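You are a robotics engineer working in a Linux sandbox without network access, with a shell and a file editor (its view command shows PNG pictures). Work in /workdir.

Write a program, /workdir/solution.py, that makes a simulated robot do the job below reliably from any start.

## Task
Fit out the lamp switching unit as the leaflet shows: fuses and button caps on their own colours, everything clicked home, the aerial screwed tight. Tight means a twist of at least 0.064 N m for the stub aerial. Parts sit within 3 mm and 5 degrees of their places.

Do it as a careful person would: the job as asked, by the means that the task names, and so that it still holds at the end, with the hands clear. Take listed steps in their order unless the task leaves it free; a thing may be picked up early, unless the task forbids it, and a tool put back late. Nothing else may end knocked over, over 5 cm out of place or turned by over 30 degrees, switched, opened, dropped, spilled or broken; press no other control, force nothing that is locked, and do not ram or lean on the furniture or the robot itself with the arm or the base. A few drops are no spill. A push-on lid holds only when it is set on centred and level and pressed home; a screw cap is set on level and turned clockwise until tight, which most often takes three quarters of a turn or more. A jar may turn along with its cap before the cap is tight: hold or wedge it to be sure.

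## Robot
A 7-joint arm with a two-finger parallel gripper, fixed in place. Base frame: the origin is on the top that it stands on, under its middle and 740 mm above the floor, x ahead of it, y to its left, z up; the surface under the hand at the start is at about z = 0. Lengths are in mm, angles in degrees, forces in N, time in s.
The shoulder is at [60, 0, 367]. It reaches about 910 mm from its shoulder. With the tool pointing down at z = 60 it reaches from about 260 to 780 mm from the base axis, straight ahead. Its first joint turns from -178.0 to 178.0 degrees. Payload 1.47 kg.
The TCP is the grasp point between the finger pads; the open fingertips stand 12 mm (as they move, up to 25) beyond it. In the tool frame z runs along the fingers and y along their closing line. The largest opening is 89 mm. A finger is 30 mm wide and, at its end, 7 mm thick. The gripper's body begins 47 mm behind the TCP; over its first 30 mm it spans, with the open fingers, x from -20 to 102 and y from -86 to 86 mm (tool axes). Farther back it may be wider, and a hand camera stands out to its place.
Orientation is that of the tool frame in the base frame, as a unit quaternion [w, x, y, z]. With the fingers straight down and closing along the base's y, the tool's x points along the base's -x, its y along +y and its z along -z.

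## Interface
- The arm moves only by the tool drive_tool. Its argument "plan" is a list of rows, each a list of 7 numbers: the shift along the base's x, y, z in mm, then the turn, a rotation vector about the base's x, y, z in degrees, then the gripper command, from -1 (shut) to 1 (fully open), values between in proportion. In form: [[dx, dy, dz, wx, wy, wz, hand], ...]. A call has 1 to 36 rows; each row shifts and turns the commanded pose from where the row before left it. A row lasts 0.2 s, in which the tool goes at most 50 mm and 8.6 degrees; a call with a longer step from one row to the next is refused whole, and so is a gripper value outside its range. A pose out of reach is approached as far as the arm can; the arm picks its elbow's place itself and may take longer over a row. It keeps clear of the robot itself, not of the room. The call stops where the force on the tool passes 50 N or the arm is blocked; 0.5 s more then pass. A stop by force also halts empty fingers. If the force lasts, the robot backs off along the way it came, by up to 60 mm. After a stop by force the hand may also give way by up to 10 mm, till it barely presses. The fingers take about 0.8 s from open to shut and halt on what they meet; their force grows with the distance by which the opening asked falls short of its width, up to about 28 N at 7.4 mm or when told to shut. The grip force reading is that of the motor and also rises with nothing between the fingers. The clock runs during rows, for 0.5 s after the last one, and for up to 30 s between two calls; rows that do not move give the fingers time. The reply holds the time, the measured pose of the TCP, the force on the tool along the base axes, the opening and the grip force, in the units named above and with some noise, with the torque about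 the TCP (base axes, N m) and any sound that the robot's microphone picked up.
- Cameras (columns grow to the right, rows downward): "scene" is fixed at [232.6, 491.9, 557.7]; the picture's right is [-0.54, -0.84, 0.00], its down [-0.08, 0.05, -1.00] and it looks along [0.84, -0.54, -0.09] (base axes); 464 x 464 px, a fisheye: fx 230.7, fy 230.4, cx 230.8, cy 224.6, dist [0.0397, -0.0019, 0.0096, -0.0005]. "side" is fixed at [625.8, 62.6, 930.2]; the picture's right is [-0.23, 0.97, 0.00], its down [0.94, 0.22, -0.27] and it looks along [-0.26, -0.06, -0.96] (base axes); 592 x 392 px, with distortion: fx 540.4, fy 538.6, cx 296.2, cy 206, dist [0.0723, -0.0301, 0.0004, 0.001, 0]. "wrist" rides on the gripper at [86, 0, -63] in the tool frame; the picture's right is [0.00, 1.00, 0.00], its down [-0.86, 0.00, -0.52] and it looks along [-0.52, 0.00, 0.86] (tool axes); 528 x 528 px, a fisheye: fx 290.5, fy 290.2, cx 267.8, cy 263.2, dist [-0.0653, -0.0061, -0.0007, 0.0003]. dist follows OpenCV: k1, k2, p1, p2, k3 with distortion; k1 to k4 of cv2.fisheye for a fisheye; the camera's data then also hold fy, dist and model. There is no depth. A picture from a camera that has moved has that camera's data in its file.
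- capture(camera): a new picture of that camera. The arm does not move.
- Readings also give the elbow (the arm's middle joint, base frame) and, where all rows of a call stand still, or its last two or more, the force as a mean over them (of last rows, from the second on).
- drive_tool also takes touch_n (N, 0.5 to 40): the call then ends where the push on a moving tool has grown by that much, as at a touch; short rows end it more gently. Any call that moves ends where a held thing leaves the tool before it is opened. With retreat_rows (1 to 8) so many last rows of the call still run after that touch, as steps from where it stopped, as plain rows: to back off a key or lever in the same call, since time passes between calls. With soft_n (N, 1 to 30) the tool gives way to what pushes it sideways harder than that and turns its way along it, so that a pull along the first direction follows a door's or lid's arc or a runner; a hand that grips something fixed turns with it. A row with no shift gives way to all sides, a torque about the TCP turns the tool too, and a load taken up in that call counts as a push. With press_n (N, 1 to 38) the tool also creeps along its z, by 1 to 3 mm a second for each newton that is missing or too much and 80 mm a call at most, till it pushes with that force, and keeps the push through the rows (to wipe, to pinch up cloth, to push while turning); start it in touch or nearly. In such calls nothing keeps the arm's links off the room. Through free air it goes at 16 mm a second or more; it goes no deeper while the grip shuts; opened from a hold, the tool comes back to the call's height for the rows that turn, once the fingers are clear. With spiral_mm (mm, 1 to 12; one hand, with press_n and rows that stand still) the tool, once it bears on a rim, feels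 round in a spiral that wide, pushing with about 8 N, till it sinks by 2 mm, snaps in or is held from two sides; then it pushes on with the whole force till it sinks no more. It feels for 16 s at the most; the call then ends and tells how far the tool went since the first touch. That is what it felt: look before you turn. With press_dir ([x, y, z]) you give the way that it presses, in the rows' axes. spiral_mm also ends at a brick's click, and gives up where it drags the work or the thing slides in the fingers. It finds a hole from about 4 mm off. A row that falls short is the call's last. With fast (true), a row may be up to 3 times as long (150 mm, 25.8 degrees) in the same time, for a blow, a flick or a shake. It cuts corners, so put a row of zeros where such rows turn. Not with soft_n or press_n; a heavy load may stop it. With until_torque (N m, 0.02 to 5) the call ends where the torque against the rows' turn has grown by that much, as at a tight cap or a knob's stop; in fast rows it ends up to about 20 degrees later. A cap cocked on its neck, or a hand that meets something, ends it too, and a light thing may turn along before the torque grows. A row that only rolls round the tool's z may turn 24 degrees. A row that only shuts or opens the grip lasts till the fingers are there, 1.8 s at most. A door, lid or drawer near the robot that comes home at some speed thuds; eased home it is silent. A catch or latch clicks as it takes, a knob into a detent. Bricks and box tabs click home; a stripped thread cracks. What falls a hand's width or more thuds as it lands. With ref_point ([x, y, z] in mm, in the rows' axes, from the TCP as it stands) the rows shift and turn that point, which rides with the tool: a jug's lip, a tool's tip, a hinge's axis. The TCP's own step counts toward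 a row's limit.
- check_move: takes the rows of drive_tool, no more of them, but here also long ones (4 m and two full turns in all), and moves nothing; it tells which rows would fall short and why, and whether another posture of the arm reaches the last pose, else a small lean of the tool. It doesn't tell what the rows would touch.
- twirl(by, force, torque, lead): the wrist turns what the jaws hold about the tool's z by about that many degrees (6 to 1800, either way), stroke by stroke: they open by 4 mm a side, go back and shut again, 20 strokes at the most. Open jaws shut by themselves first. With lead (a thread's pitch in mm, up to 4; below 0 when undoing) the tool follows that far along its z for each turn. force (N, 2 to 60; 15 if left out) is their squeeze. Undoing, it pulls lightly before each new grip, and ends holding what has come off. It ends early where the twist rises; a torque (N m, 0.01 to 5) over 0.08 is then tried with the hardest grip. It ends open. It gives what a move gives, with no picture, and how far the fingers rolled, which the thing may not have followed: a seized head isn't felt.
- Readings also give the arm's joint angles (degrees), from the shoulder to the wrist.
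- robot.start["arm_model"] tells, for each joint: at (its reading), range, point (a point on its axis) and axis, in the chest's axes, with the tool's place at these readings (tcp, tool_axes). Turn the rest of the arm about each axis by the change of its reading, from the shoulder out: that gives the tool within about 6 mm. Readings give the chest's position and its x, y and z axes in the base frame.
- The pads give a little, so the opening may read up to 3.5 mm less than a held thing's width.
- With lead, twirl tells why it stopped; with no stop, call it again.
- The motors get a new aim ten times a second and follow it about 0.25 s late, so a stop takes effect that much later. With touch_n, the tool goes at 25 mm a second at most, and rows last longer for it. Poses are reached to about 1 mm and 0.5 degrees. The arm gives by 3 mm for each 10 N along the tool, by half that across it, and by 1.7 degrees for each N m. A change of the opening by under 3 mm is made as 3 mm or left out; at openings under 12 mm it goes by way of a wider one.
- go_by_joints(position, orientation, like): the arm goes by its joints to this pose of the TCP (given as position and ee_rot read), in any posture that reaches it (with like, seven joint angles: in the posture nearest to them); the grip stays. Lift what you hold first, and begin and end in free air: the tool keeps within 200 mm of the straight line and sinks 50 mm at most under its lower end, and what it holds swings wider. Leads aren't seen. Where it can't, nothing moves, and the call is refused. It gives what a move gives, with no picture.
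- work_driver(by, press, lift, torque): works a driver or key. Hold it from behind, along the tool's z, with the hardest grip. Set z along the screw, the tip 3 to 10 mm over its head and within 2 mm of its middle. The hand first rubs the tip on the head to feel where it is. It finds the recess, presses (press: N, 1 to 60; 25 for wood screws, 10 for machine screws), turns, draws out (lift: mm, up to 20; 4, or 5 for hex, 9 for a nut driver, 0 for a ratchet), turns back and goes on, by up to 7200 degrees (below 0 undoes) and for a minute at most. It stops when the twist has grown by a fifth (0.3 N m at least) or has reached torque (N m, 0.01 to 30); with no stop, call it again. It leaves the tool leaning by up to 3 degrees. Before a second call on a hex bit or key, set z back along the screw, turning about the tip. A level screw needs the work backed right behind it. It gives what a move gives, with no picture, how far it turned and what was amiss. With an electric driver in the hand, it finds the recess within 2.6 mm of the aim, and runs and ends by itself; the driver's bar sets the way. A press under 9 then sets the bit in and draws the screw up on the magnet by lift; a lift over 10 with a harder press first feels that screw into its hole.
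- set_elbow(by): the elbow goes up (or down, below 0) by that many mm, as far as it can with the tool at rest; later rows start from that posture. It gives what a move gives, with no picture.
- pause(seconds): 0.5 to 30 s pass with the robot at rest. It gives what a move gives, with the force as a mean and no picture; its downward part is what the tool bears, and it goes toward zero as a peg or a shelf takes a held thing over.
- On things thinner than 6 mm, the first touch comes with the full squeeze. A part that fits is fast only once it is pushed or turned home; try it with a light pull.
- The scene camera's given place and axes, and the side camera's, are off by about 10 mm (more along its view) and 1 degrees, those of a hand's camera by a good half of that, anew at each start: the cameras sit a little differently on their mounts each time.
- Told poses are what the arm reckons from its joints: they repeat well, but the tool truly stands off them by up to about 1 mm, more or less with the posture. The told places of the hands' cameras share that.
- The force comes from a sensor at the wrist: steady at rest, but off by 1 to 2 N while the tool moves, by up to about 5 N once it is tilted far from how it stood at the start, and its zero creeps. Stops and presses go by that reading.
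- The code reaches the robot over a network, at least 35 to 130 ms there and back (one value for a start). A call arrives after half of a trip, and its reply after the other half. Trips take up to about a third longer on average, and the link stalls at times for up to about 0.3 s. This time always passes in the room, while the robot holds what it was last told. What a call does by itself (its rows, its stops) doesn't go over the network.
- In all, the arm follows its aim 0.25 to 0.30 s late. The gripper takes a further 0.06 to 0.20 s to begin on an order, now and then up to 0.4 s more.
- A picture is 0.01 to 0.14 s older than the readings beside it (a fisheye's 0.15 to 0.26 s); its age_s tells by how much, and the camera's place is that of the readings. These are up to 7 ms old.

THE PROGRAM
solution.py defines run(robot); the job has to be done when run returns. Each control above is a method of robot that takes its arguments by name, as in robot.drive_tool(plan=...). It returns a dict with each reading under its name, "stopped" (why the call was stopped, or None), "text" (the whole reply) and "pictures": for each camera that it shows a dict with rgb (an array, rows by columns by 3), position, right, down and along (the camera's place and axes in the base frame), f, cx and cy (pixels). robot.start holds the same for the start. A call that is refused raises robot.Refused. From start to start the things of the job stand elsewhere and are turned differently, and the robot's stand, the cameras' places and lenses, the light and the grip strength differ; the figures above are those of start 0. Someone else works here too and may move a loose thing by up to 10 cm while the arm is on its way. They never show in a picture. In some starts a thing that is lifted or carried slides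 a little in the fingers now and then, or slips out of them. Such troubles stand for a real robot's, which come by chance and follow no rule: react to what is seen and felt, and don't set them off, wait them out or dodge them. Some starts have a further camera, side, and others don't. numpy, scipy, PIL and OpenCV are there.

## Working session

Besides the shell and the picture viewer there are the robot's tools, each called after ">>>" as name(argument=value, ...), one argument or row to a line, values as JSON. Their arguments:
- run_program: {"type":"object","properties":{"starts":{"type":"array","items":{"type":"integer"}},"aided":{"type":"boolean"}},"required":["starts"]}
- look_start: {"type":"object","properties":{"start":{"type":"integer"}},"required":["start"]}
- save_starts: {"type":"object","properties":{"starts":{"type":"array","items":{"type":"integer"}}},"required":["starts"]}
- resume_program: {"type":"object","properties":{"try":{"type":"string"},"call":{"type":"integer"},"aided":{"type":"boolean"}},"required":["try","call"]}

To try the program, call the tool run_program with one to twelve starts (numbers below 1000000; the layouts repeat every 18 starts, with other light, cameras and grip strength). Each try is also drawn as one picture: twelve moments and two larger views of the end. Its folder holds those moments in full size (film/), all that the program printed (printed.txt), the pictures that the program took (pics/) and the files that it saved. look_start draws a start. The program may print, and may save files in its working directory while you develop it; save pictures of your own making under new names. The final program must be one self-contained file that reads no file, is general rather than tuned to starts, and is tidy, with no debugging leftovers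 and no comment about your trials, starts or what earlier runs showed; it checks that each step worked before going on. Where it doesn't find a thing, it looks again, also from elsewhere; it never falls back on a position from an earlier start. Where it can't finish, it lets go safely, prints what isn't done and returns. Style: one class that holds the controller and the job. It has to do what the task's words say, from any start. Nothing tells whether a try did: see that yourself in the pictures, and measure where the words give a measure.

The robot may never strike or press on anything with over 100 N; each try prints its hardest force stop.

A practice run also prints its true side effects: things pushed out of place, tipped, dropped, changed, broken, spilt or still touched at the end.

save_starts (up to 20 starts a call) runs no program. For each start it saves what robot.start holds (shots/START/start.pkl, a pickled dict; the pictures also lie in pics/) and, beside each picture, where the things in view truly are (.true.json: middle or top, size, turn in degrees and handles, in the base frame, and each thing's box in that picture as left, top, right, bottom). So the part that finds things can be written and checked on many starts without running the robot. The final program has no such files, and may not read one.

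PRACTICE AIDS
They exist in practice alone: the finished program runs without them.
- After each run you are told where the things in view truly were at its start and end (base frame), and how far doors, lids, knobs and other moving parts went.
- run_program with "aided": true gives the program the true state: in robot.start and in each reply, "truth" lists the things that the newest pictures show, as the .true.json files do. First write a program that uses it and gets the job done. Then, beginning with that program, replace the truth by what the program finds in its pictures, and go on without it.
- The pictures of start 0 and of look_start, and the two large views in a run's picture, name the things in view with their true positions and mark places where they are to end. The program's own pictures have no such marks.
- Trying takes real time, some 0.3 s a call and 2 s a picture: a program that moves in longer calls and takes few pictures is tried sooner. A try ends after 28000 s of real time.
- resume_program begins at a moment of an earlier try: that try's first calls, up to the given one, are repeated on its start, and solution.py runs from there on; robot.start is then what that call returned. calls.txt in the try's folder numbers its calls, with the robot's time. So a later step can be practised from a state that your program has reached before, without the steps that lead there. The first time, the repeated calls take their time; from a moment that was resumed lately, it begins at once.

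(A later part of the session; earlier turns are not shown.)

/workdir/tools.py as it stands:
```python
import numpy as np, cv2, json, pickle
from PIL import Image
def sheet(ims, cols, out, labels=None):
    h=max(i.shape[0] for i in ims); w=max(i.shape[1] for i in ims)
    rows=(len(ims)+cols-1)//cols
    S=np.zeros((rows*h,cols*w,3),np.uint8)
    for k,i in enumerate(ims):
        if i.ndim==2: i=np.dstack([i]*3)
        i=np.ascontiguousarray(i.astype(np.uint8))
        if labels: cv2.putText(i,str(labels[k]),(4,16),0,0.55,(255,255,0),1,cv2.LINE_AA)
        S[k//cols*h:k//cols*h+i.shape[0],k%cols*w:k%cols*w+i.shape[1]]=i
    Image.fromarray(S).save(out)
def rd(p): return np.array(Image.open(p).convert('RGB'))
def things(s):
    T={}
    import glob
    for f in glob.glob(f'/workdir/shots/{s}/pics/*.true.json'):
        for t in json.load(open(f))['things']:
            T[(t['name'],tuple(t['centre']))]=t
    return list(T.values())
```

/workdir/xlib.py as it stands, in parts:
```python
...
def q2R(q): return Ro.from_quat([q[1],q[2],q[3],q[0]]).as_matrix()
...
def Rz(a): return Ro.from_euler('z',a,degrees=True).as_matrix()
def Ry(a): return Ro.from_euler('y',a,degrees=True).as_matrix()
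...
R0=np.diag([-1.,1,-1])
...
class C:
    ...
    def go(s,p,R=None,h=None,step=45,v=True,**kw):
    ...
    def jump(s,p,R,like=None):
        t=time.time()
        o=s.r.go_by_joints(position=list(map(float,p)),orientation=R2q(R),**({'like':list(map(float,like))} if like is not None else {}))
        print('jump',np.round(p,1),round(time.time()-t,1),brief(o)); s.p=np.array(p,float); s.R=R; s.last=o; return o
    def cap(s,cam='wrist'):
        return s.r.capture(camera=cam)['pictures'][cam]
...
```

```bash
cd /workdir; cut -c1-420 runs/004_start0/printed.txt | head -32; python3 -c "
from tools import *
import glob
f=sorted(glob.glob('runs/004_start0/pics/*side.png'))[1:];print(f)
w=sorted(glob.glob('runs/004_start0/pics/*wrist.png'))[1:5]
sheet([rd(x) for x in f],3,'tmp/a.png')
sheet([rd(x)[220:,64:464] for x in w],4,'tmp/b.png')
"
```

```text
go [ 480. -100.  500.] time_s: 2.0 | position: [480.0, -99.8, 500.0] | ee_rot: [0.0, 0.0, 1.0, 0.0] | wrist_force: [-0.2, -0.2, -0.1] | mean force: [-0.41, 0.2, 0.45] | moment: [0.03, -0.03, 0.0] | finger_gap: 88.9 | gripper_force: 0.1 | joint angles: [-57.0, -9.8, 38.6, 96.5, 6.1, 91.2, 161.3] | joints allow a turn about the tool's z of: [10.0, -340.0]
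jump [600   0 560] 3.1 time_s: 5.7 | position: [599.9, -0.2, 559.9] | ee_rot: [0.499, 0.499, 0.5, 0.502] | wrist_force: [-0.2, -0.1, 0.1] | moment: [0.0, 0.02, 0.01] | finger_gap: 88.9 | gripper_force: 0.0 | joint angles: [-54.3, -34.8, 48.6, 131.0, 153.3, 23.6, 140.6]
grip 0 time_s: 7.8 | position: [600.1, -0.2, 559.9] | ee_rot: [0.499, 0.499, 0.5, 0.502] | wrist_force: [-0.1, -0.2, 0.1] | mean force: [-0.12, -0.18, 0.08] | moment: [0.0, 0.03, 0.03] | finger_gap: 0.0 | gripper_force: 20.4 | joint angles: [-54.3, -34.8, 48.6, 130.9, 153.3, 23.6, 140.6] | joints allow a turn about the tool's z of: [70.0, -360.0]
go [600.   0. 560.] time_s: 10.8 | position: [600.3, -1.2, 559.2] | ee_rot: [0.067, 0.705, 0.072, 0.702] | wrist_force: [-0.2, -0.1, 0.1] | moment: [0.01, 0.03, 0.02] | finger_gap: 0.0 | gripper_force: 20.6 | joint angles: [-8.2, -21.3, 7.6, 127.6, 174.8, 16.3, 176.4] | out of reach, approached as far as the arm can: row 11 (row 11: joint 5, 7 at its end (1 is at the shoulder); short by 1.0 mm and 4.0 degrees) | join
grip 20 time_s: 12.5 | position: [600.4, -0.8, 559.3] | ee_rot: [0.067, 0.705, 0.073, 0.702] | wrist_force: [-0.2, -0.3, -0.1] | mean force: [-0.21, -0.22, -0.07] | moment: [0.01, 0.0, 0.05] | finger_gap: 20.0 | gripper_force: 0.1 | joint angles: [-8.2, -21.3, 7.6, 127.6, 174.7, 16.3, 176.5] | joints allow a turn about the tool's z of: [0.0, -360.0]
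grip 45 time_s: 14.3 | position: [600.4, -0.8, 559.3] | ee_rot: [0.067, 0.705, 0.073, 0.702] | wrist_force: [-0.3, -0.3, -0.1] | mean force: [-0.24, -0.24, -0.04] | moment: [0.01, -0.02, 0.05] | finger_gap: 44.9 | gripper_force: 0.1 | joint angles: [-8.2, -21.3, 7.6, 127.6, 174.7, 16.3, 176.5] | joints allow a turn about the tool's z of: [0.0, -360.0]
grip 89 time_s: 16.3 | position: [600.4, -0.9, 559.2] | ee_rot: [0.068, 0.705, 0.073, 0.702] | wrist_force: [-0.3, -0.3, 0.2] | mean force: [-0.25, -0.25, -0.06] | moment: [0.01, 0.03, 0.04] | finger_gap: 88.9 | gripper_force: 0.1 | joint angles: [-8.2, -21.3, 7.6, 127.6, 174.7, 16.3, 176.5] | joints allow a turn about the tool's z of: [0.0, -360.0]
jump [ 450 -150  300] 3.3 time_s: 21.1 | position: [449.6, -150.0, 300.3] | ee_rot: [-0.002, 1.0, 0.001, -0.001] | wrist_force: [-0.2, 0.0, 0.0] | moment: [0.0, -0.03, -0.01] | finger_gap: 88.9 | gripper_force: 0.0 | joint angles: [-1.3, -8.4, -19.1, 130.1, -3.1, 58.1, -18.6]
{'stopped': None, 'text': 'would fall short: row 1 (row 1: joint 4 at its end (1 is at the shoulder); short by 116.0 mm and 0.0 degrees; no clear posture reaches the last pose from here; it does with the tool turned by [0.0, 30.0, 0.0] degrees about the base axes)', 'would fall short': 'row 1 (row 1: joint 4 at its end (1 is at the shoulder); short by 116.0 mm and 0.0 degrees; no clear posture reaches the last pose f
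{'stopped': None, 'text': 'would fall short: row 1, 2 (row 1: the arm is stretched; short by 159.0 mm and 0.0 degrees; no clear posture reaches the last pose from here)', 'would fall short': 'row 1, 2 (row 1: the arm is stretched; short by 159.0 mm and 0.0 degrees; no clear posture reaches the last pose from here)', 'truth': [{'name': 'lamp switching unit', 'centre': [313.0, -137.0, 11.0], 'size': [280.0, 160.0, 22.0
{'stopped': None, 'text': 'every row is in reach', 'every row is in reach': '', 'truth': [{'name': 'lamp switching unit', 'centre': [313.0, -137.0, 11.0], 'size': [280.0, 160.0, 22.0], 'yaw': 47.0, 'tilt': 0, 'foot_top_z': [0.0, 22.0]}, {'name': 'relay', 'centre': [238.0, -36.0, 11.0], 'size': [28.0, 21.0, 35.0], 'yaw': -134.0, 'tilt': 90, 'foot_top_z': [0.0, 21.0]}, {'name': 'relay', 'centre': [305.0, 128.0, 11.0], 
go [ 450. -150.  360.] time_s: 22.7 | position: [449.5, -150.2, 360.1] | ee_rot: [0.0, 1.0, 0.0, 0.001] | wrist_force: [-0.2, -0.1, -0.1] | mean force: [-0.48, -0.1, 0.37] | moment: [0.02, -0.04, -0.01] | finger_gap: 88.9 | gripper_force: 0.0 | joint angles: [-1.4, -11.7, -18.2, 123.3, -3.9, 67.8, -17.8] | joints allow a turn about the tool's z of: [190.0, -160.0]
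go [ 518.9 -147.   -12.3] time_s: 25.4 | position: [515.3, -148.1, 20.5] | ee_rot: [-0.002, 0.971, 0.0, 0.239] | wrist_force: [-0.1, -0.3, 0.3] | moment: [0.03, -0.01, 0.01] | finger_gap: 88.9 | gripper_force: 0.5 | joint angles: [-64.7, 57.8, 50.7, 134.6, 45.2, -33.7, -85.5] | joints allow a turn about the tool's z of: [310.0, -270.0] | stops so far: 1, the hardest at 50 N | stopped in row 10: the force on the tool 
go [ 515.3 -148.1   80.5] time_s: 26.9 | position: [515.3, -146.8, 79.9] | ee_rot: [-0.001, 0.971, 0.002, 0.239] | wrist_force: [0.0, -0.2, 0.0] | mean force: [-0.43, 0.17, 0.04] | moment: [0.03, -0.01, 0.01] | finger_gap: 88.9 | gripper_force: 0.0 | joint angles: [-65.1, 43.3, 54.1, 138.0, 56.3, -25.5, -86.7] | joints allow a turn about the tool's z of: [320.0, -270.0] | stops so far: 1, the hardest at 50 N
go [ 468.9 -110.   -20.3] time_s: 28.2 | position: [487.5, -124.1, 18.2] | ee_rot: [-0.001, 0.966, 0.004, 0.257] | wrist_force: [-0.3, -0.1, 0.7] | moment: [0.06, -0.02, 0.03] | finger_gap: 88.9 | gripper_force: 0.3 | joint angles: [-70.0, 63.3, 53.7, 142.3, 36.5, -43.2, -82.2] | joints allow a turn about the tool's z of: [310.0, -270.0] | stops so far: 2, the hardest at 50 N | stopped in row 4: the force on the tool
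go [ 487.5 -124.1   78.2] time_s: 29.7 | position: [487.2, -123.5, 78.1] | ee_rot: [0.0, 0.966, 0.003, 0.257] | wrist_force: [-0.1, -0.2, -0.1] | mean force: [-0.42, 0.02, 0.1] | moment: [0.03, -0.02, 0.0] | finger_gap: 88.9 | gripper_force: 0.0 | joint angles: [-73.2, 49.9, 61.4, 146.6, 47.1, -36.3, -82.2] | joints allow a turn about the tool's z of: [310.0, -260.0] | stops so far: 2, the hardest at 50 N
go [ 522.9 -232.   -20.3] time_s: 31.1 | position: [513.7, -198.9, 20.8] | ee_rot: [0.011, 0.964, 0.003, 0.267] | wrist_force: [-1.7, 1.3, 3.9] | moment: [-0.14, -0.01, -0.07] | finger_gap: 88.4 | gripper_force: 0.0 | joint angles: [-72.5, 59.8, 50.6, 133.5, 38.6, -32.2, -88.7] | joints allow a turn about the tool's z of: [320.0, -270.0] | stops so far: 3, the hardest at 50 N | stopped in row 5: the force on the tool
go [ 513.7 -198.9   80.8] time_s: 32.6 | position: [513.9, -198.5, 79.3] | ee_rot: [0.008, 0.964, 0.003, 0.266] | wrist_force: [-0.2, -0.2, 0.0] | mean force: [-0.4, -0.06, 0.21] | moment: [0.02, -0.04, 0.01] | finger_gap: 88.9 | gripper_force: 0.1 | joint angles: [-73.0, 45.4, 53.4, 137.6, 46.1, -23.9, -86.1] | joints allow a turn about the tool's z of: [320.0, -260.0] | stops so far: 3, the hardest at 50 N
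go [ 460.9 -254.   -17.3] time_s: 33.9 | position: [481.5, -233.5, 18.4] | ee_rot: [0.0, 0.965, 0.003, 0.264] | wrist_force: [-0.9, 0.6, 3.1] | moment: [0.16, 0.02, 0.07] | finger_gap: 88.9 | gripper_force: 0.2 | joint angles: [-80.4, 58.3, 50.5, 135.1, 38.3, -26.8, -93.7] | joints allow a turn about the tool's z of: [330.0, -250.0] | stops so far: 4, the hardest at 50 N | stopped in row 4: the force on the tool pass
go [ 481.5 -233.5   78.4] time_s: 35.4 | position: [482.4, -233.6, 77.6] | ee_rot: [0.001, 0.965, 0.004, 0.264] | wrist_force: [-0.2, -0.3, -0.1] | mean force: [-0.23, 0.05, 0.11] | moment: [0.04, -0.03, 0.01] | finger_gap: 88.9 | gripper_force: 0.2 | joint angles: [-81.2, 43.8, 53.6, 139.4, 44.3, -19.0, -90.1] | joints allow a turn about the tool's z of: [330.0, -250.0] | stops so far: 4, the hardest at 50 N
go [342.9  74.  -16.3] time_s: 37.5 | position: [387.7, -16.2, 22.9] | ee_rot: [0.037, 0.96, 0.009, 0.278] | wrist_force: [0.2, 0.3, -0.1] | moment: [-0.01, 0.0, -0.02] | finger_gap: 88.9 | gripper_force: 0.0 | joint angles: [-63.0, 83.6, 51.2, 159.4, 23.8, -82.9, -73.8] | joints allow a turn about the tool's z of: [90.0, -280.0] | stops so far: 5, the hardest at 50 N | stopped in row 8: the force on the tool passed 
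go [387.7 -16.2  82.9] time_s: 39.0 | position: [387.4, -16.0, 82.9] | ee_rot: [0.033, 0.96, 0.007, 0.279] | wrist_force: [0.0, -0.1, 0.0] | mean force: [-0.38, -0.08, 0.26] | moment: [0.0, -0.01, -0.01] | finger_gap: 88.9 | gripper_force: 0.1 | joint angles: [-68.0, 76.8, 65.1, 165.7, 37.1, -81.8, -74.9] | joints allow a turn about the tool's z of: [270.0, -270.0] | stops so far: 5, the hardest at 50 N
go [ 644.5 -113.4  -17.3] time_s: 40.9 | position: [560.0, -80.1, 18.6] | ee_rot: [0.099, 0.903, -0.332, 0.256] | wrist_force: [-1.0, -0.2, 1.8] | moment: [0.08, -0.06, 0.03] | finger_gap: 89.1 | gripper_force: 1.2 | joint angles: [-44.9, 83.7, 62.1, 114.2, 53.5, -76.4, -59.2] | joints allow a turn about the tool's z of: [250.0, -340.0] | stops so far: 6, the hardest at 50 N | stopped in row 7: the force on the tool 
go [ 604.5 -241.5   16.7] time_s: 42.8 | position: [607.4, -234.0, 19.5] | ee_rot: [0.064, 0.931, -0.248, 0.262] | wrist_force: [1.9, 10.0, 6.3] | mean force: [0.87, 8.9, 6.43] | moment: [0.1, -0.01, -0.11] | finger_gap: 90.0 | gripper_force: 1.9 | joint angles: [-57.8, 76.3, 58.1, 101.7, 60.4, -49.6, -89.2] | joints allow a turn about the tool's z of: [300.0, -310.0] | stops so far: 6, the hardest at 50 N
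['runs/004_start0/pics/004_side.png', 'runs/004_start0/pics/006_side.png', 'runs/004_start0/pics/010_side.png', 'runs/004_start0/pics/012_side.png', 'runs/004_start0/pics/015_side.png', 'runs/004_start0/pics/019_side.png']
```

View /workdir/tmp/a.png

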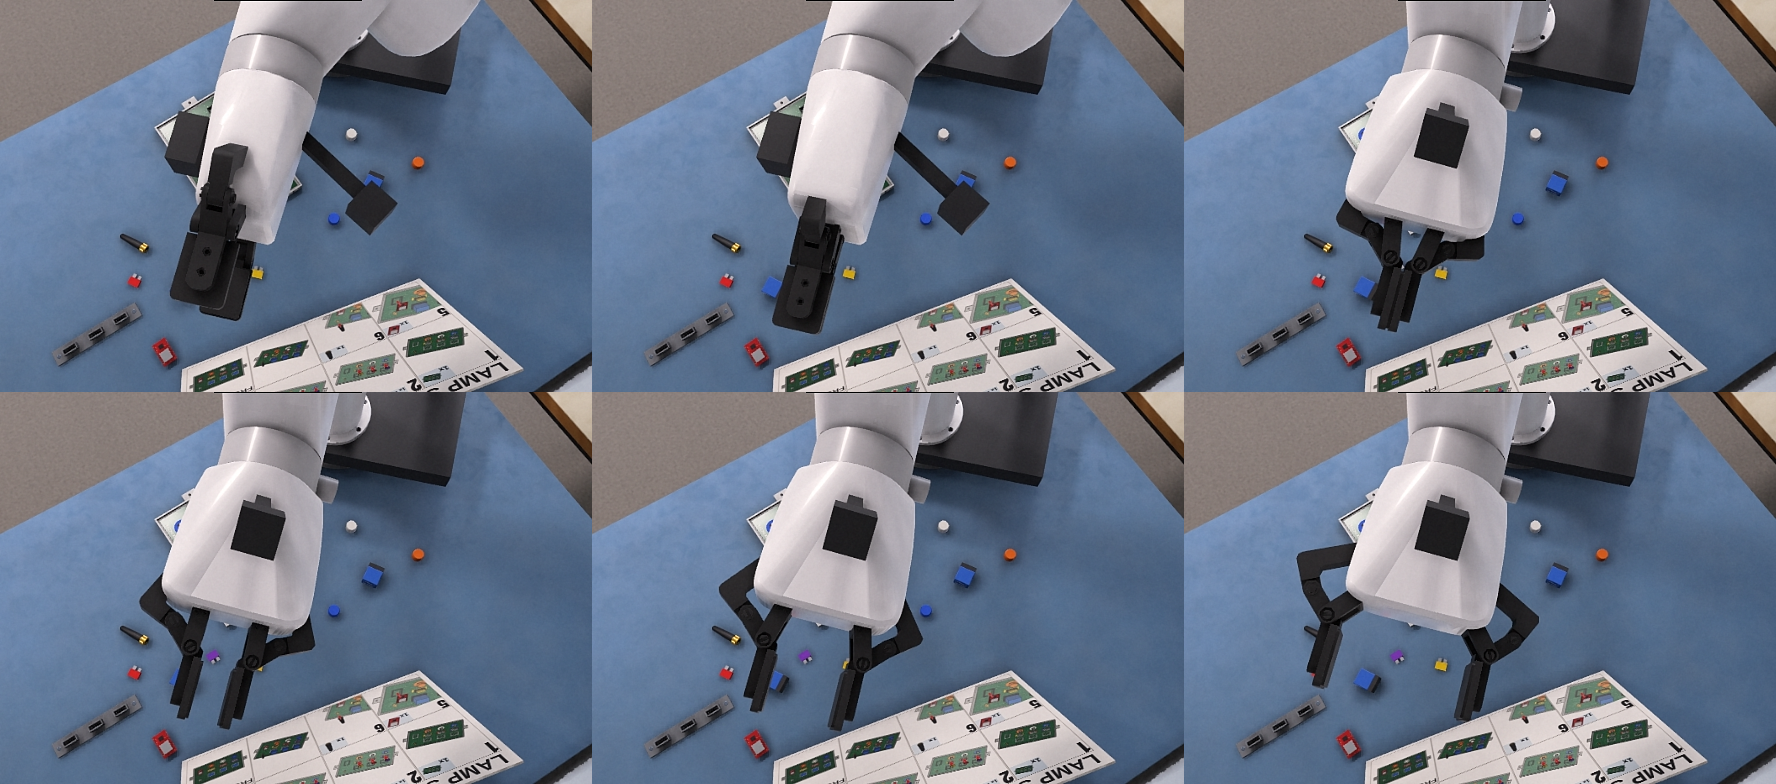

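View /workdir/tmp/b.png

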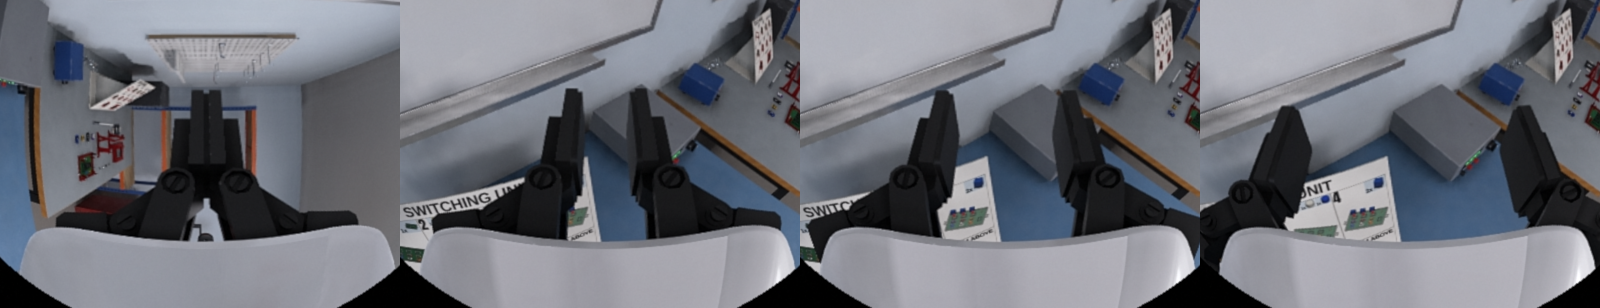

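```bash
cd /workdir; cat >> tools.py <<'E'
class Cam:
    def __init__(s,d):
        if isinstance(d,str):
            s.rgb=rd(d.replace('.json','.png')); d=json.load(open(d.replace('.png','.json')))
        else: s.rgb=d['rgb']
        s.p=np.array(d['position'],float); s.R=np.array([d['right'],d['down'],d['along']],float).T
        u,_,v=np.linalg.svd(s.R); s.R=u@v
        s.K=np.array([[d['f'],0,d['cx']],[0,d['fy'],d['cy']],[0,0,1.]]); s.D=np.array(d['dist'],float); s.fish=d['model']=='fisheye'
    def proj(s,P):
        P=np.asarray(P,float); X=(P.reshape(-1,3)-s.p)@s.R
        if s.fish:
            r=np.hypot(X[:,0],X[:,1])+1e-12; t=np.arctan2(r,X[:,2]); t2=t*t
            td=t*(1+t2*(s.D[0]+t2*(s.D[1]+t2*(s.D[2]+t2*s.D[3]))))
            uv=X[:,:2]*(td/r)[:,None]*[s.K[0,0],s.K[1,1]]+s.K[:2,2]
        else: uv=cv2.projectPoints(X,np.zeros(3),np.zeros(3),s.K,s.D)[0][:,0]
        return uv.reshape(P.shape[:-1]+(2,))
    def ortho(s,o,ex,ey,w,h,k):
        xs=(np.arange(int(w*k))+.5)/k-w/2; ys=h/2-(np.arange(int(h*k))+.5)/k
        P=np.asarray(o)+xs[None,:,None]*np.asarray(ex)+ys[:,None,None]*np.asarray(ey)
        uv=s.proj(P).astype(np.float32)
        return cv2.remap(s.rgb,uv[...,0],uv[...,1],cv2.INTER_CUBIC)
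def grid(im,k,step,col=(255,255,0)):
    im=im.copy(); h,w=im.shape[:2]
    for v in np.arange(-1000,1001,step):
        x=int(w/2+v*k); y=int(h/2-v*k)
        if 0<=x<w: im[:,x]=im[:,x]*.7+np.array(col)*.3; cv2.putText(im,str(v),(x+1,10),0,.33,col,1)
        if 0<=y<h: im[y]=im[y]*.7+np.array(col)*.3; cv2.putText(im,str(v),(0,y-1),0,.33,col,1)
    return im
E
python3 -c "
from tools import *
from xlib import *
c=Cam('runs/004_start0/pics/006_side.png'); R=q2R([.499,.499,.5,.502]); p=np.array([600,0,560.])
a=grid(c.ortho(p-100*R[:,2],R[:,0],R[:,2],280,300,2.6),2.6,20)
c=Cam('runs/004_start0/pics/019_side.png'); R=q2R([0.068, 0.705, 0.073, 0.702])
b=grid(c.ortho(p-100*R[:,2],R[:,1],R[:,2],280,300,2.6),2.6,20)
sheet([a,b],2,'tmp/a.png')
"
```

```text
(no output)
```

View /workdir/tmp/a.png

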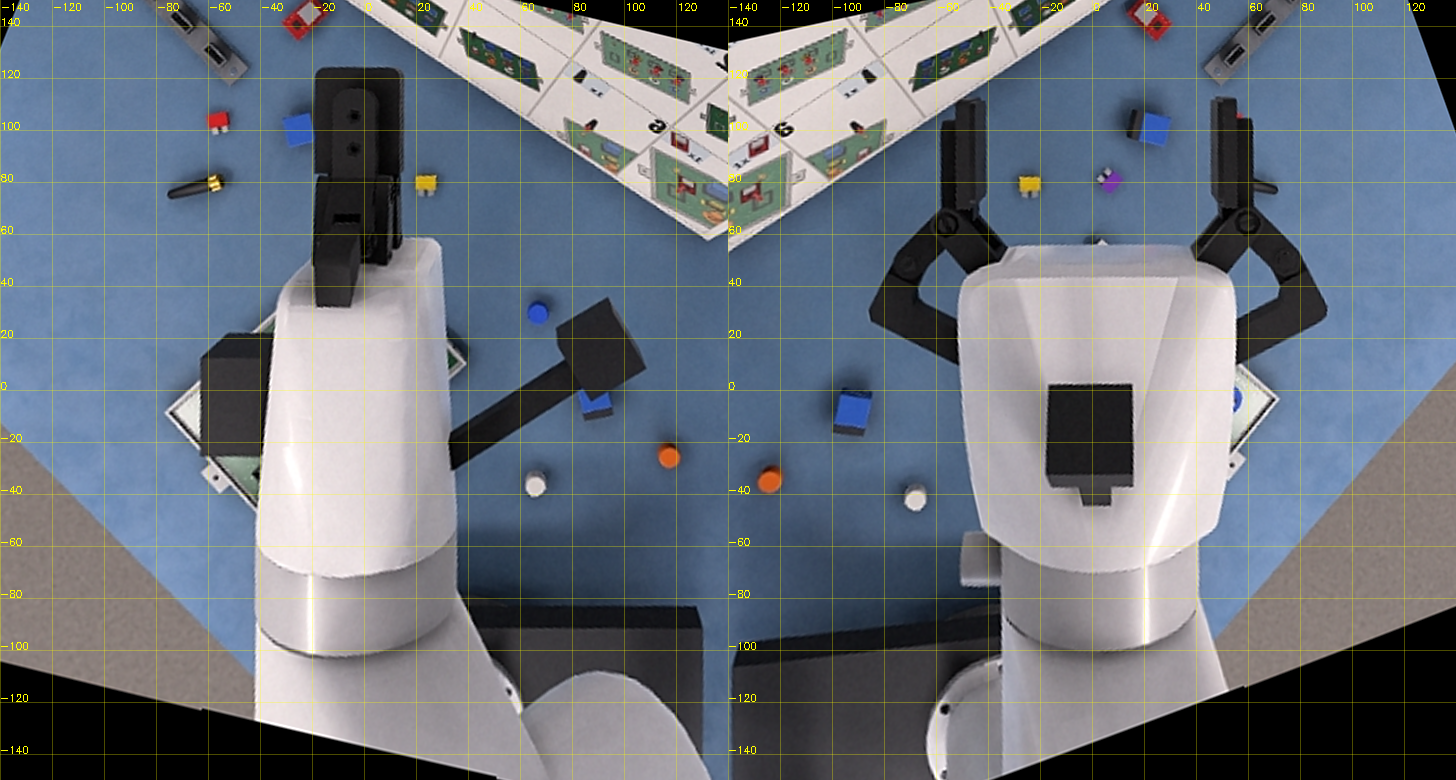

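```bash
cd /workdir
cat > x1.py <<'E'
def run(robot):
    c=C(robot)
    T=robot.start['truth']
    g=lambda n:[t for t in T if n in t['name']]
    c.jump([450,-150,300],Rz(180)@R0,[-20,0,0,130,0,50,0])
    def view(t,yaw,pitch=0,z=42,off=45):
        R=Rz(yaw)@Ry(pitch)@R0
        p=np.array([t[0],t[1],z])+Rz(yaw)@[off,0,0]
        c.go(p,R,v=False); c.cap()
    c.go([450,-150,100],v=False)
    for yaw in (180,90,270):
        for name,k in (('relay',2),('purple',0),('red fuse',0),('aerial',0),('blue button',0)):
            view(g(name)[k]['centre'],yaw)
    for yaw in (270,200,120):
        view([640,-262],yaw)
        view(g('radio')[0]['centre'],yaw if yaw!=200 else 60,off=30)
    c.go([500,-200,100],Rz(137)@R0)
    U=g('unit')[0]; u=Rz(U['yaw'])@[1,0,0.]; v=Rz(U['yaw'])@[0,1,0.]
    for yaw in (137,227,47):
        for a,b in ((-80,0),(0,0),(90,35),(90,-35)):
            view(np.array(U['centre'])+a*u+b*v,yaw,z=50,off=30)
E
cat xlib.py x1.py > solution.py
```

```text
(no output)
```

>>> run_program(
  starts=[0],
  aided=true,
)

```text
start 0: the program ran to its end; ended at 83 s after 69 calls; force stops 0; side effects: none; picture: runs/005_start0/film.png
truly, at the start (base frame, mm): lamp switching unit middle [313.0, -137.0, 11.0], turned 47.0 degrees; relay middle [238.0, -36.0, 11.0], turned -134.0 degrees; relay middle [305.0, 128.0, 11.0], turned 77.0 degrees; relay middle [560.0, -147.0, 11.0], turned -13.0 degrees; purple fuse middle [510.0, -110.0, 3.0], turned -44.0 degrees; red fuse middle [564.0, -232.0, 3.0], turned 79.0 degrees; yellow fuse middle [504.0, -34.0, 3.0], turned 89.0 degrees; blue button cap middle [384.0, 74.0, 7.0], turned 19.0 degrees; white button cap middle [220.0, 73.0, 7.0], turned -3.0 degrees; orange button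 cap middle [248.0, 200.0, 7.0], turned -37.0 degrees; radio board middle [665.0, -149.0, 6.0], turned -42.0 degrees; stub aerial middle [502.0, -254.0, 6.0], turned -106.0 degrees; leaflet middle [649.0, 115.0, 133.0], turned -57.0 degrees
truly, at the end (base frame, mm): lamp switching unit middle [313.0, -137.0, 11.0], turned 47.0 degrees; relay middle [238.0, -36.0, 11.0], turned -134.0 degrees; relay middle [305.0, 128.0, 11.0], turned 77.0 degrees; relay middle [560.0, -147.0, 11.0], turned -13.0 degrees; purple fuse middle [510.0, -110.0, 3.0], turned -44.0 degrees; red fuse middle [564.0, -232.0, 3.0], turned 79.0 degrees; yellow fuse middle [504.0, -34.0, 3.0], turned 89.0 degrees; blue button cap middle [384.0, 74.0, 7.0], turned 19.0 degrees; white button cap middle [220.0, 73.0, 7.0], turned -3.0 degrees; orange button cap middle [248.0, 200.0, 7.0], turned -37.0 degrees; radio board middle [665.0, -149.0, 6.0], turned -42.0 degrees; stub aerial middle [502.0, -254.0, 6.0], turned -106.0 degrees; leaflet middle [651.0, 118.0, 133.0], turned -56.0 degrees
truly, parts that move: bench meter range knob turns from 0 (shut) to 180 (open) degrees: 0 at the start, 0 to 0 on the way, 0 at the end
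jump [ 450 -150  300] 3.1 time_s: 4.1 | position: [450.4, -149.6, 299.5] | ee_rot: [0.001, 1.0, 0.0, 0.001] | wrist_force: [-0.2, -0.1, 0.0] | moment: [0.01, -0.05, 0.0] | finger_gap: 88.9 | gripper_force: 0.1 | joint angles: [-5.5, -8.4, -14.9, 130.5, -2.6, 57.5, -18.9]
go [ 500. -200.  100.] time_s: 57.7 | position: [499.6, -198.8, 99.2] | ee_rot: [-0.001, 0.931, -0.365, 0.001] | wrist_force: [-0.2, 0.0, 0.1] | mean force: [-0.7, -0.29, 0.29] | moment: [-0.01, -0.03, 0.0] | finger_gap: 88.9 | gripper_force: 0.0 | joint angles: [2.8, 28.6, -26.3, 124.9, 24.4, 31.3, 1.0] | joints allow a turn about the tool's z of: [200.0, -230.0]
```

```bash
cd /workdir; python3 -c "
from tools import *
import glob
f=sorted(glob.glob('runs/005_start0/pics/*wrist.json'))[1:];print(len(f))
T=things(0); g=lambda n:[t for t in T if n in t['name']]
P=[[560,-147,11],g('purple')[0]['centre'],g('red f')[0]['centre'],g('aerial')[0]['centre'],g('blue b')[0]['centre']]*3+[[640,-262,5],g('radio')[0]['centre']]*3
ims=[]
for x,p in zip(f,P):
    c=Cam(x); u,v=c.proj(p); r=50 if len(ims)%5 in (1,2,4) and len(ims)<15 else 75
    ims.append(cv2.resize(cv2.getRectSubPix(c.rgb,(2*r,2*r),(u,v)),(320,320),interpolation=cv2.INTER_CUBIC))
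sheet(ims[:15],5,'tmp/a.png')
ims=[]
for i in (16,18,20):
    c=Cam(f[i]); u,v=c.proj(P[i]); r=60
    ims.append(cv2.resize(cv2.getRectSubPix(c.rgb,(2*r,2*r),(u,v)),(500,500),interpolation=cv2.INTER_CUBIC))
for i in (15,17,19):
    c=Cam(f[i]); u,v=c.proj(P[i]); r=160
    ims.append(cv2.resize(cv2.getRectSubPix(c.rgb,(2*r,2*r),(u,v)),(500,500),interpolation=cv2.INTER_CUBIC))
sheet(ims,3,'tmp/b.png')
"
```

```text
33
```

View /workdir/tmp/a.png

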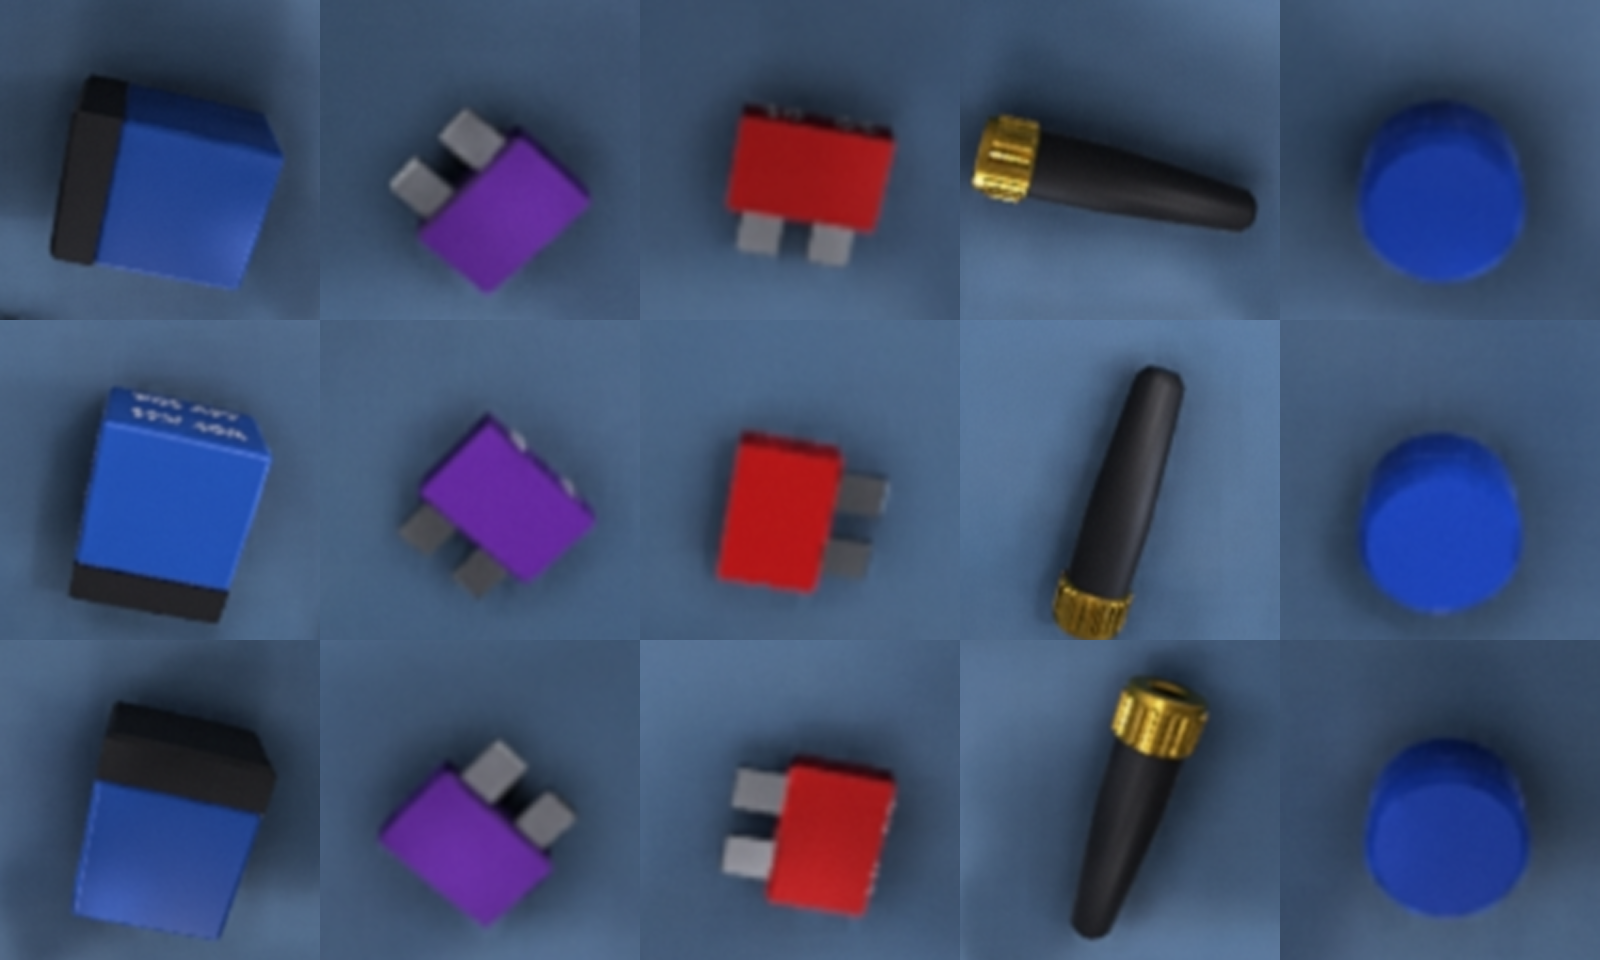

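View /workdir/tmp/b.png

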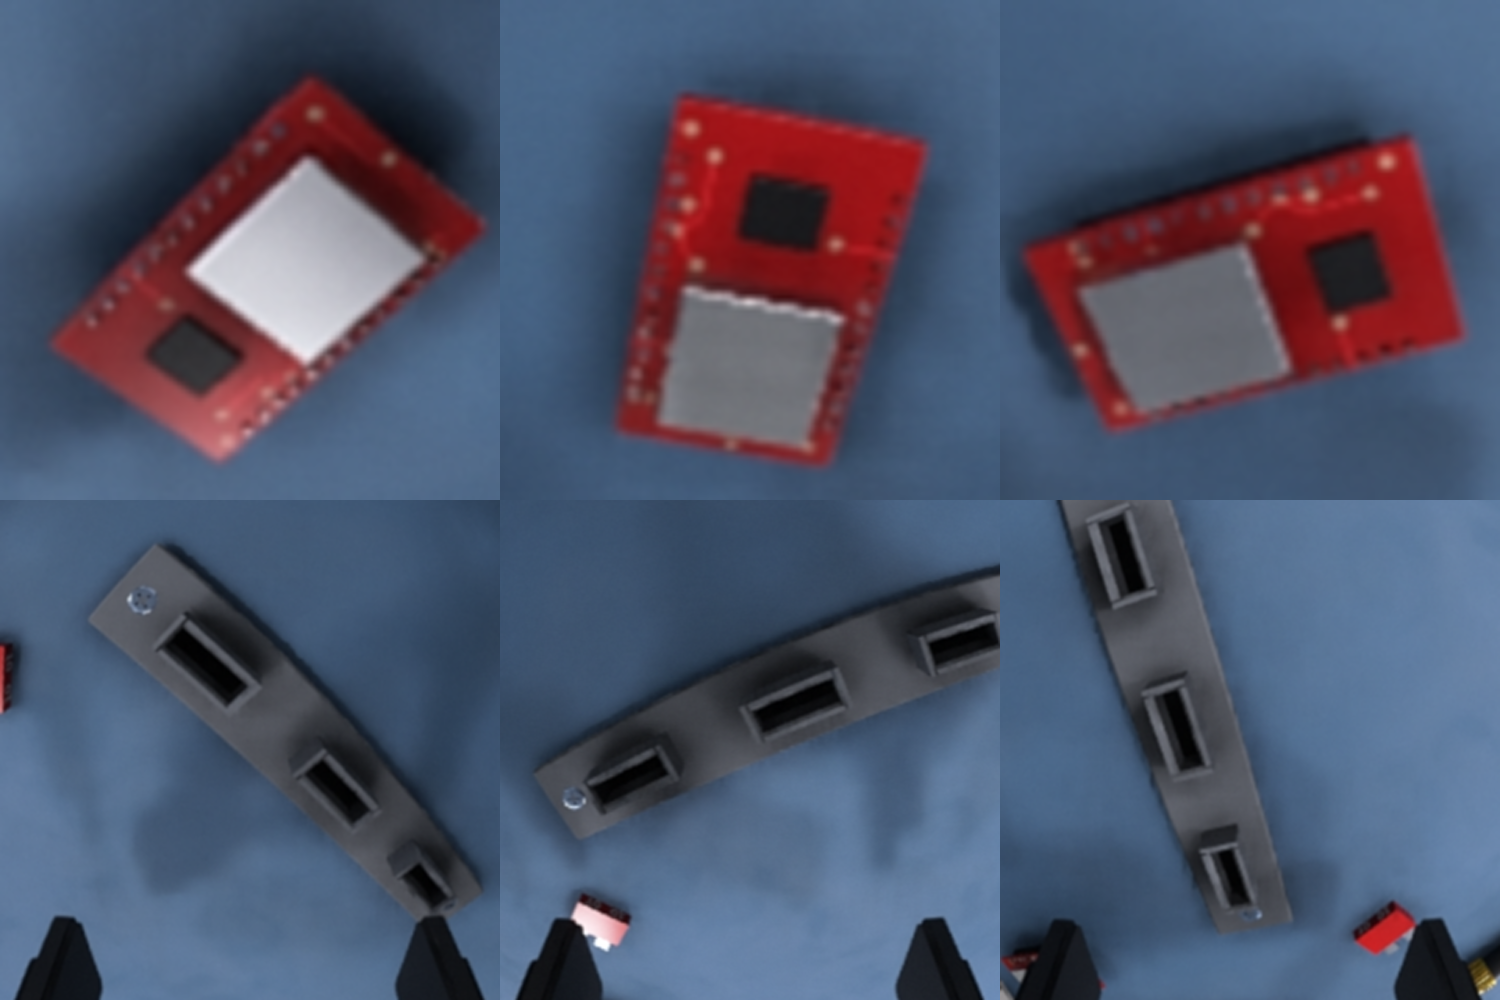

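```bash
cd /workdir; python3 -c "
from tools import *
import glob
f=sorted(glob.glob('runs/005_start0/pics/*wrist.json'))[1:][21:];print(f)
ims=[cv2.resize(Cam(f[i]).rgb[0:340,44:484],None,fx=1.8,fy=1.8,interpolation=cv2.INTER_CUBIC) for i in (1,2,3,5)]
sheet(ims,2,'tmp/a.png')
"
```

```text
['runs/005_start0/pics/056_wrist.json', 'runs/005_start0/pics/058_wrist.json', 'runs/005_start0/pics/060_wrist.json', 'runs/005_start0/pics/062_wrist.json', 'runs/005_start0/pics/065_wrist.json', 'runs/005_start0/pics/067_wrist.json', 'runs/005_start0/pics/069_wrist.json', 'runs/005_start0/pics/071_wrist.json', 'runs/005_start0/pics/074_wrist.json', 'runs/005_start0/pics/076_wrist.json', 'runs/005_start0/pics/078_wrist.json', 'runs/005_start0/pics/080_wrist.json']
```

View /workdir/tmp/a.png

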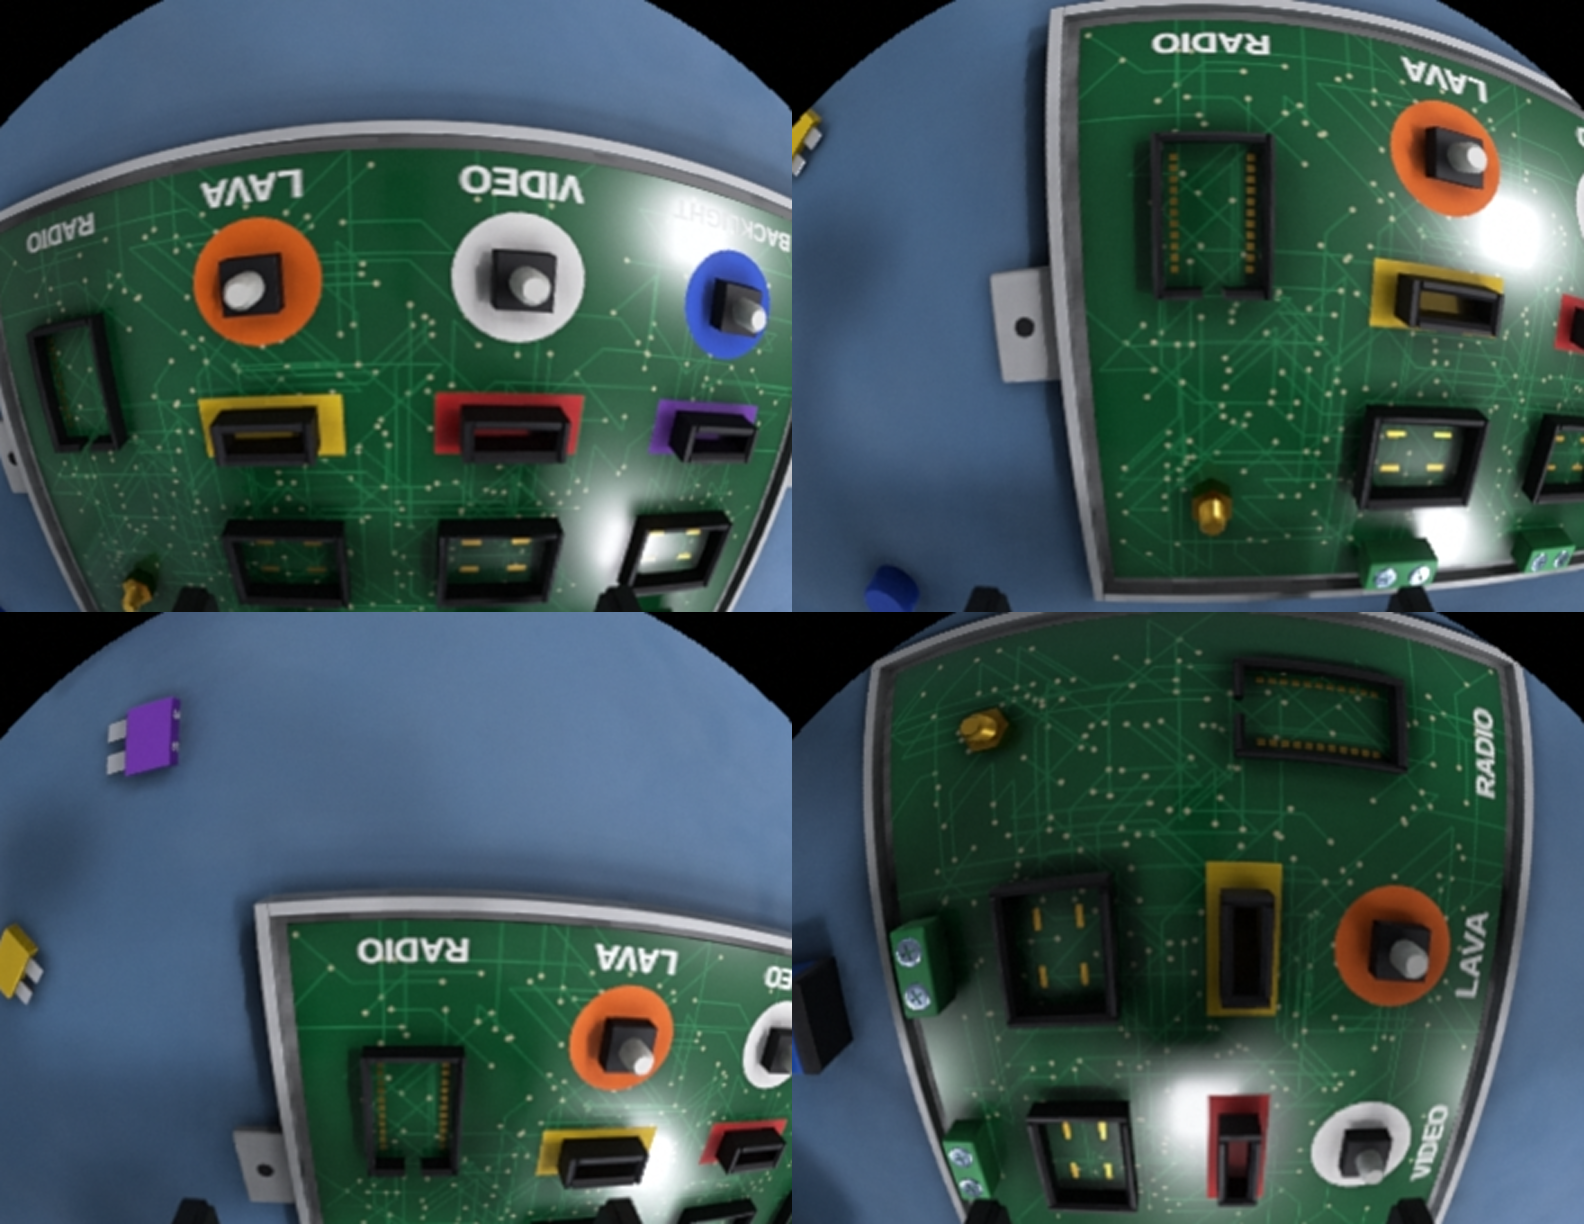

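```bash
cd /workdir; python3 -c "
from tools import *
from xlib import *
import glob
f=sorted(glob.glob('runs/005_start0/pics/*wrist.json'))[1:][21:]
u=Rz(47)@[1,0,0.];v=Rz(47)@[0,1,0.]
ims=[grid(Cam(x).ortho([313,-137,8],u,v,300,180,4),4,10) for x in ('runs/002_start0/pics/015_wrist.json',f[1])]
sheet(ims,1,'tmp/a.png')
"
```

```text
(no output)
```

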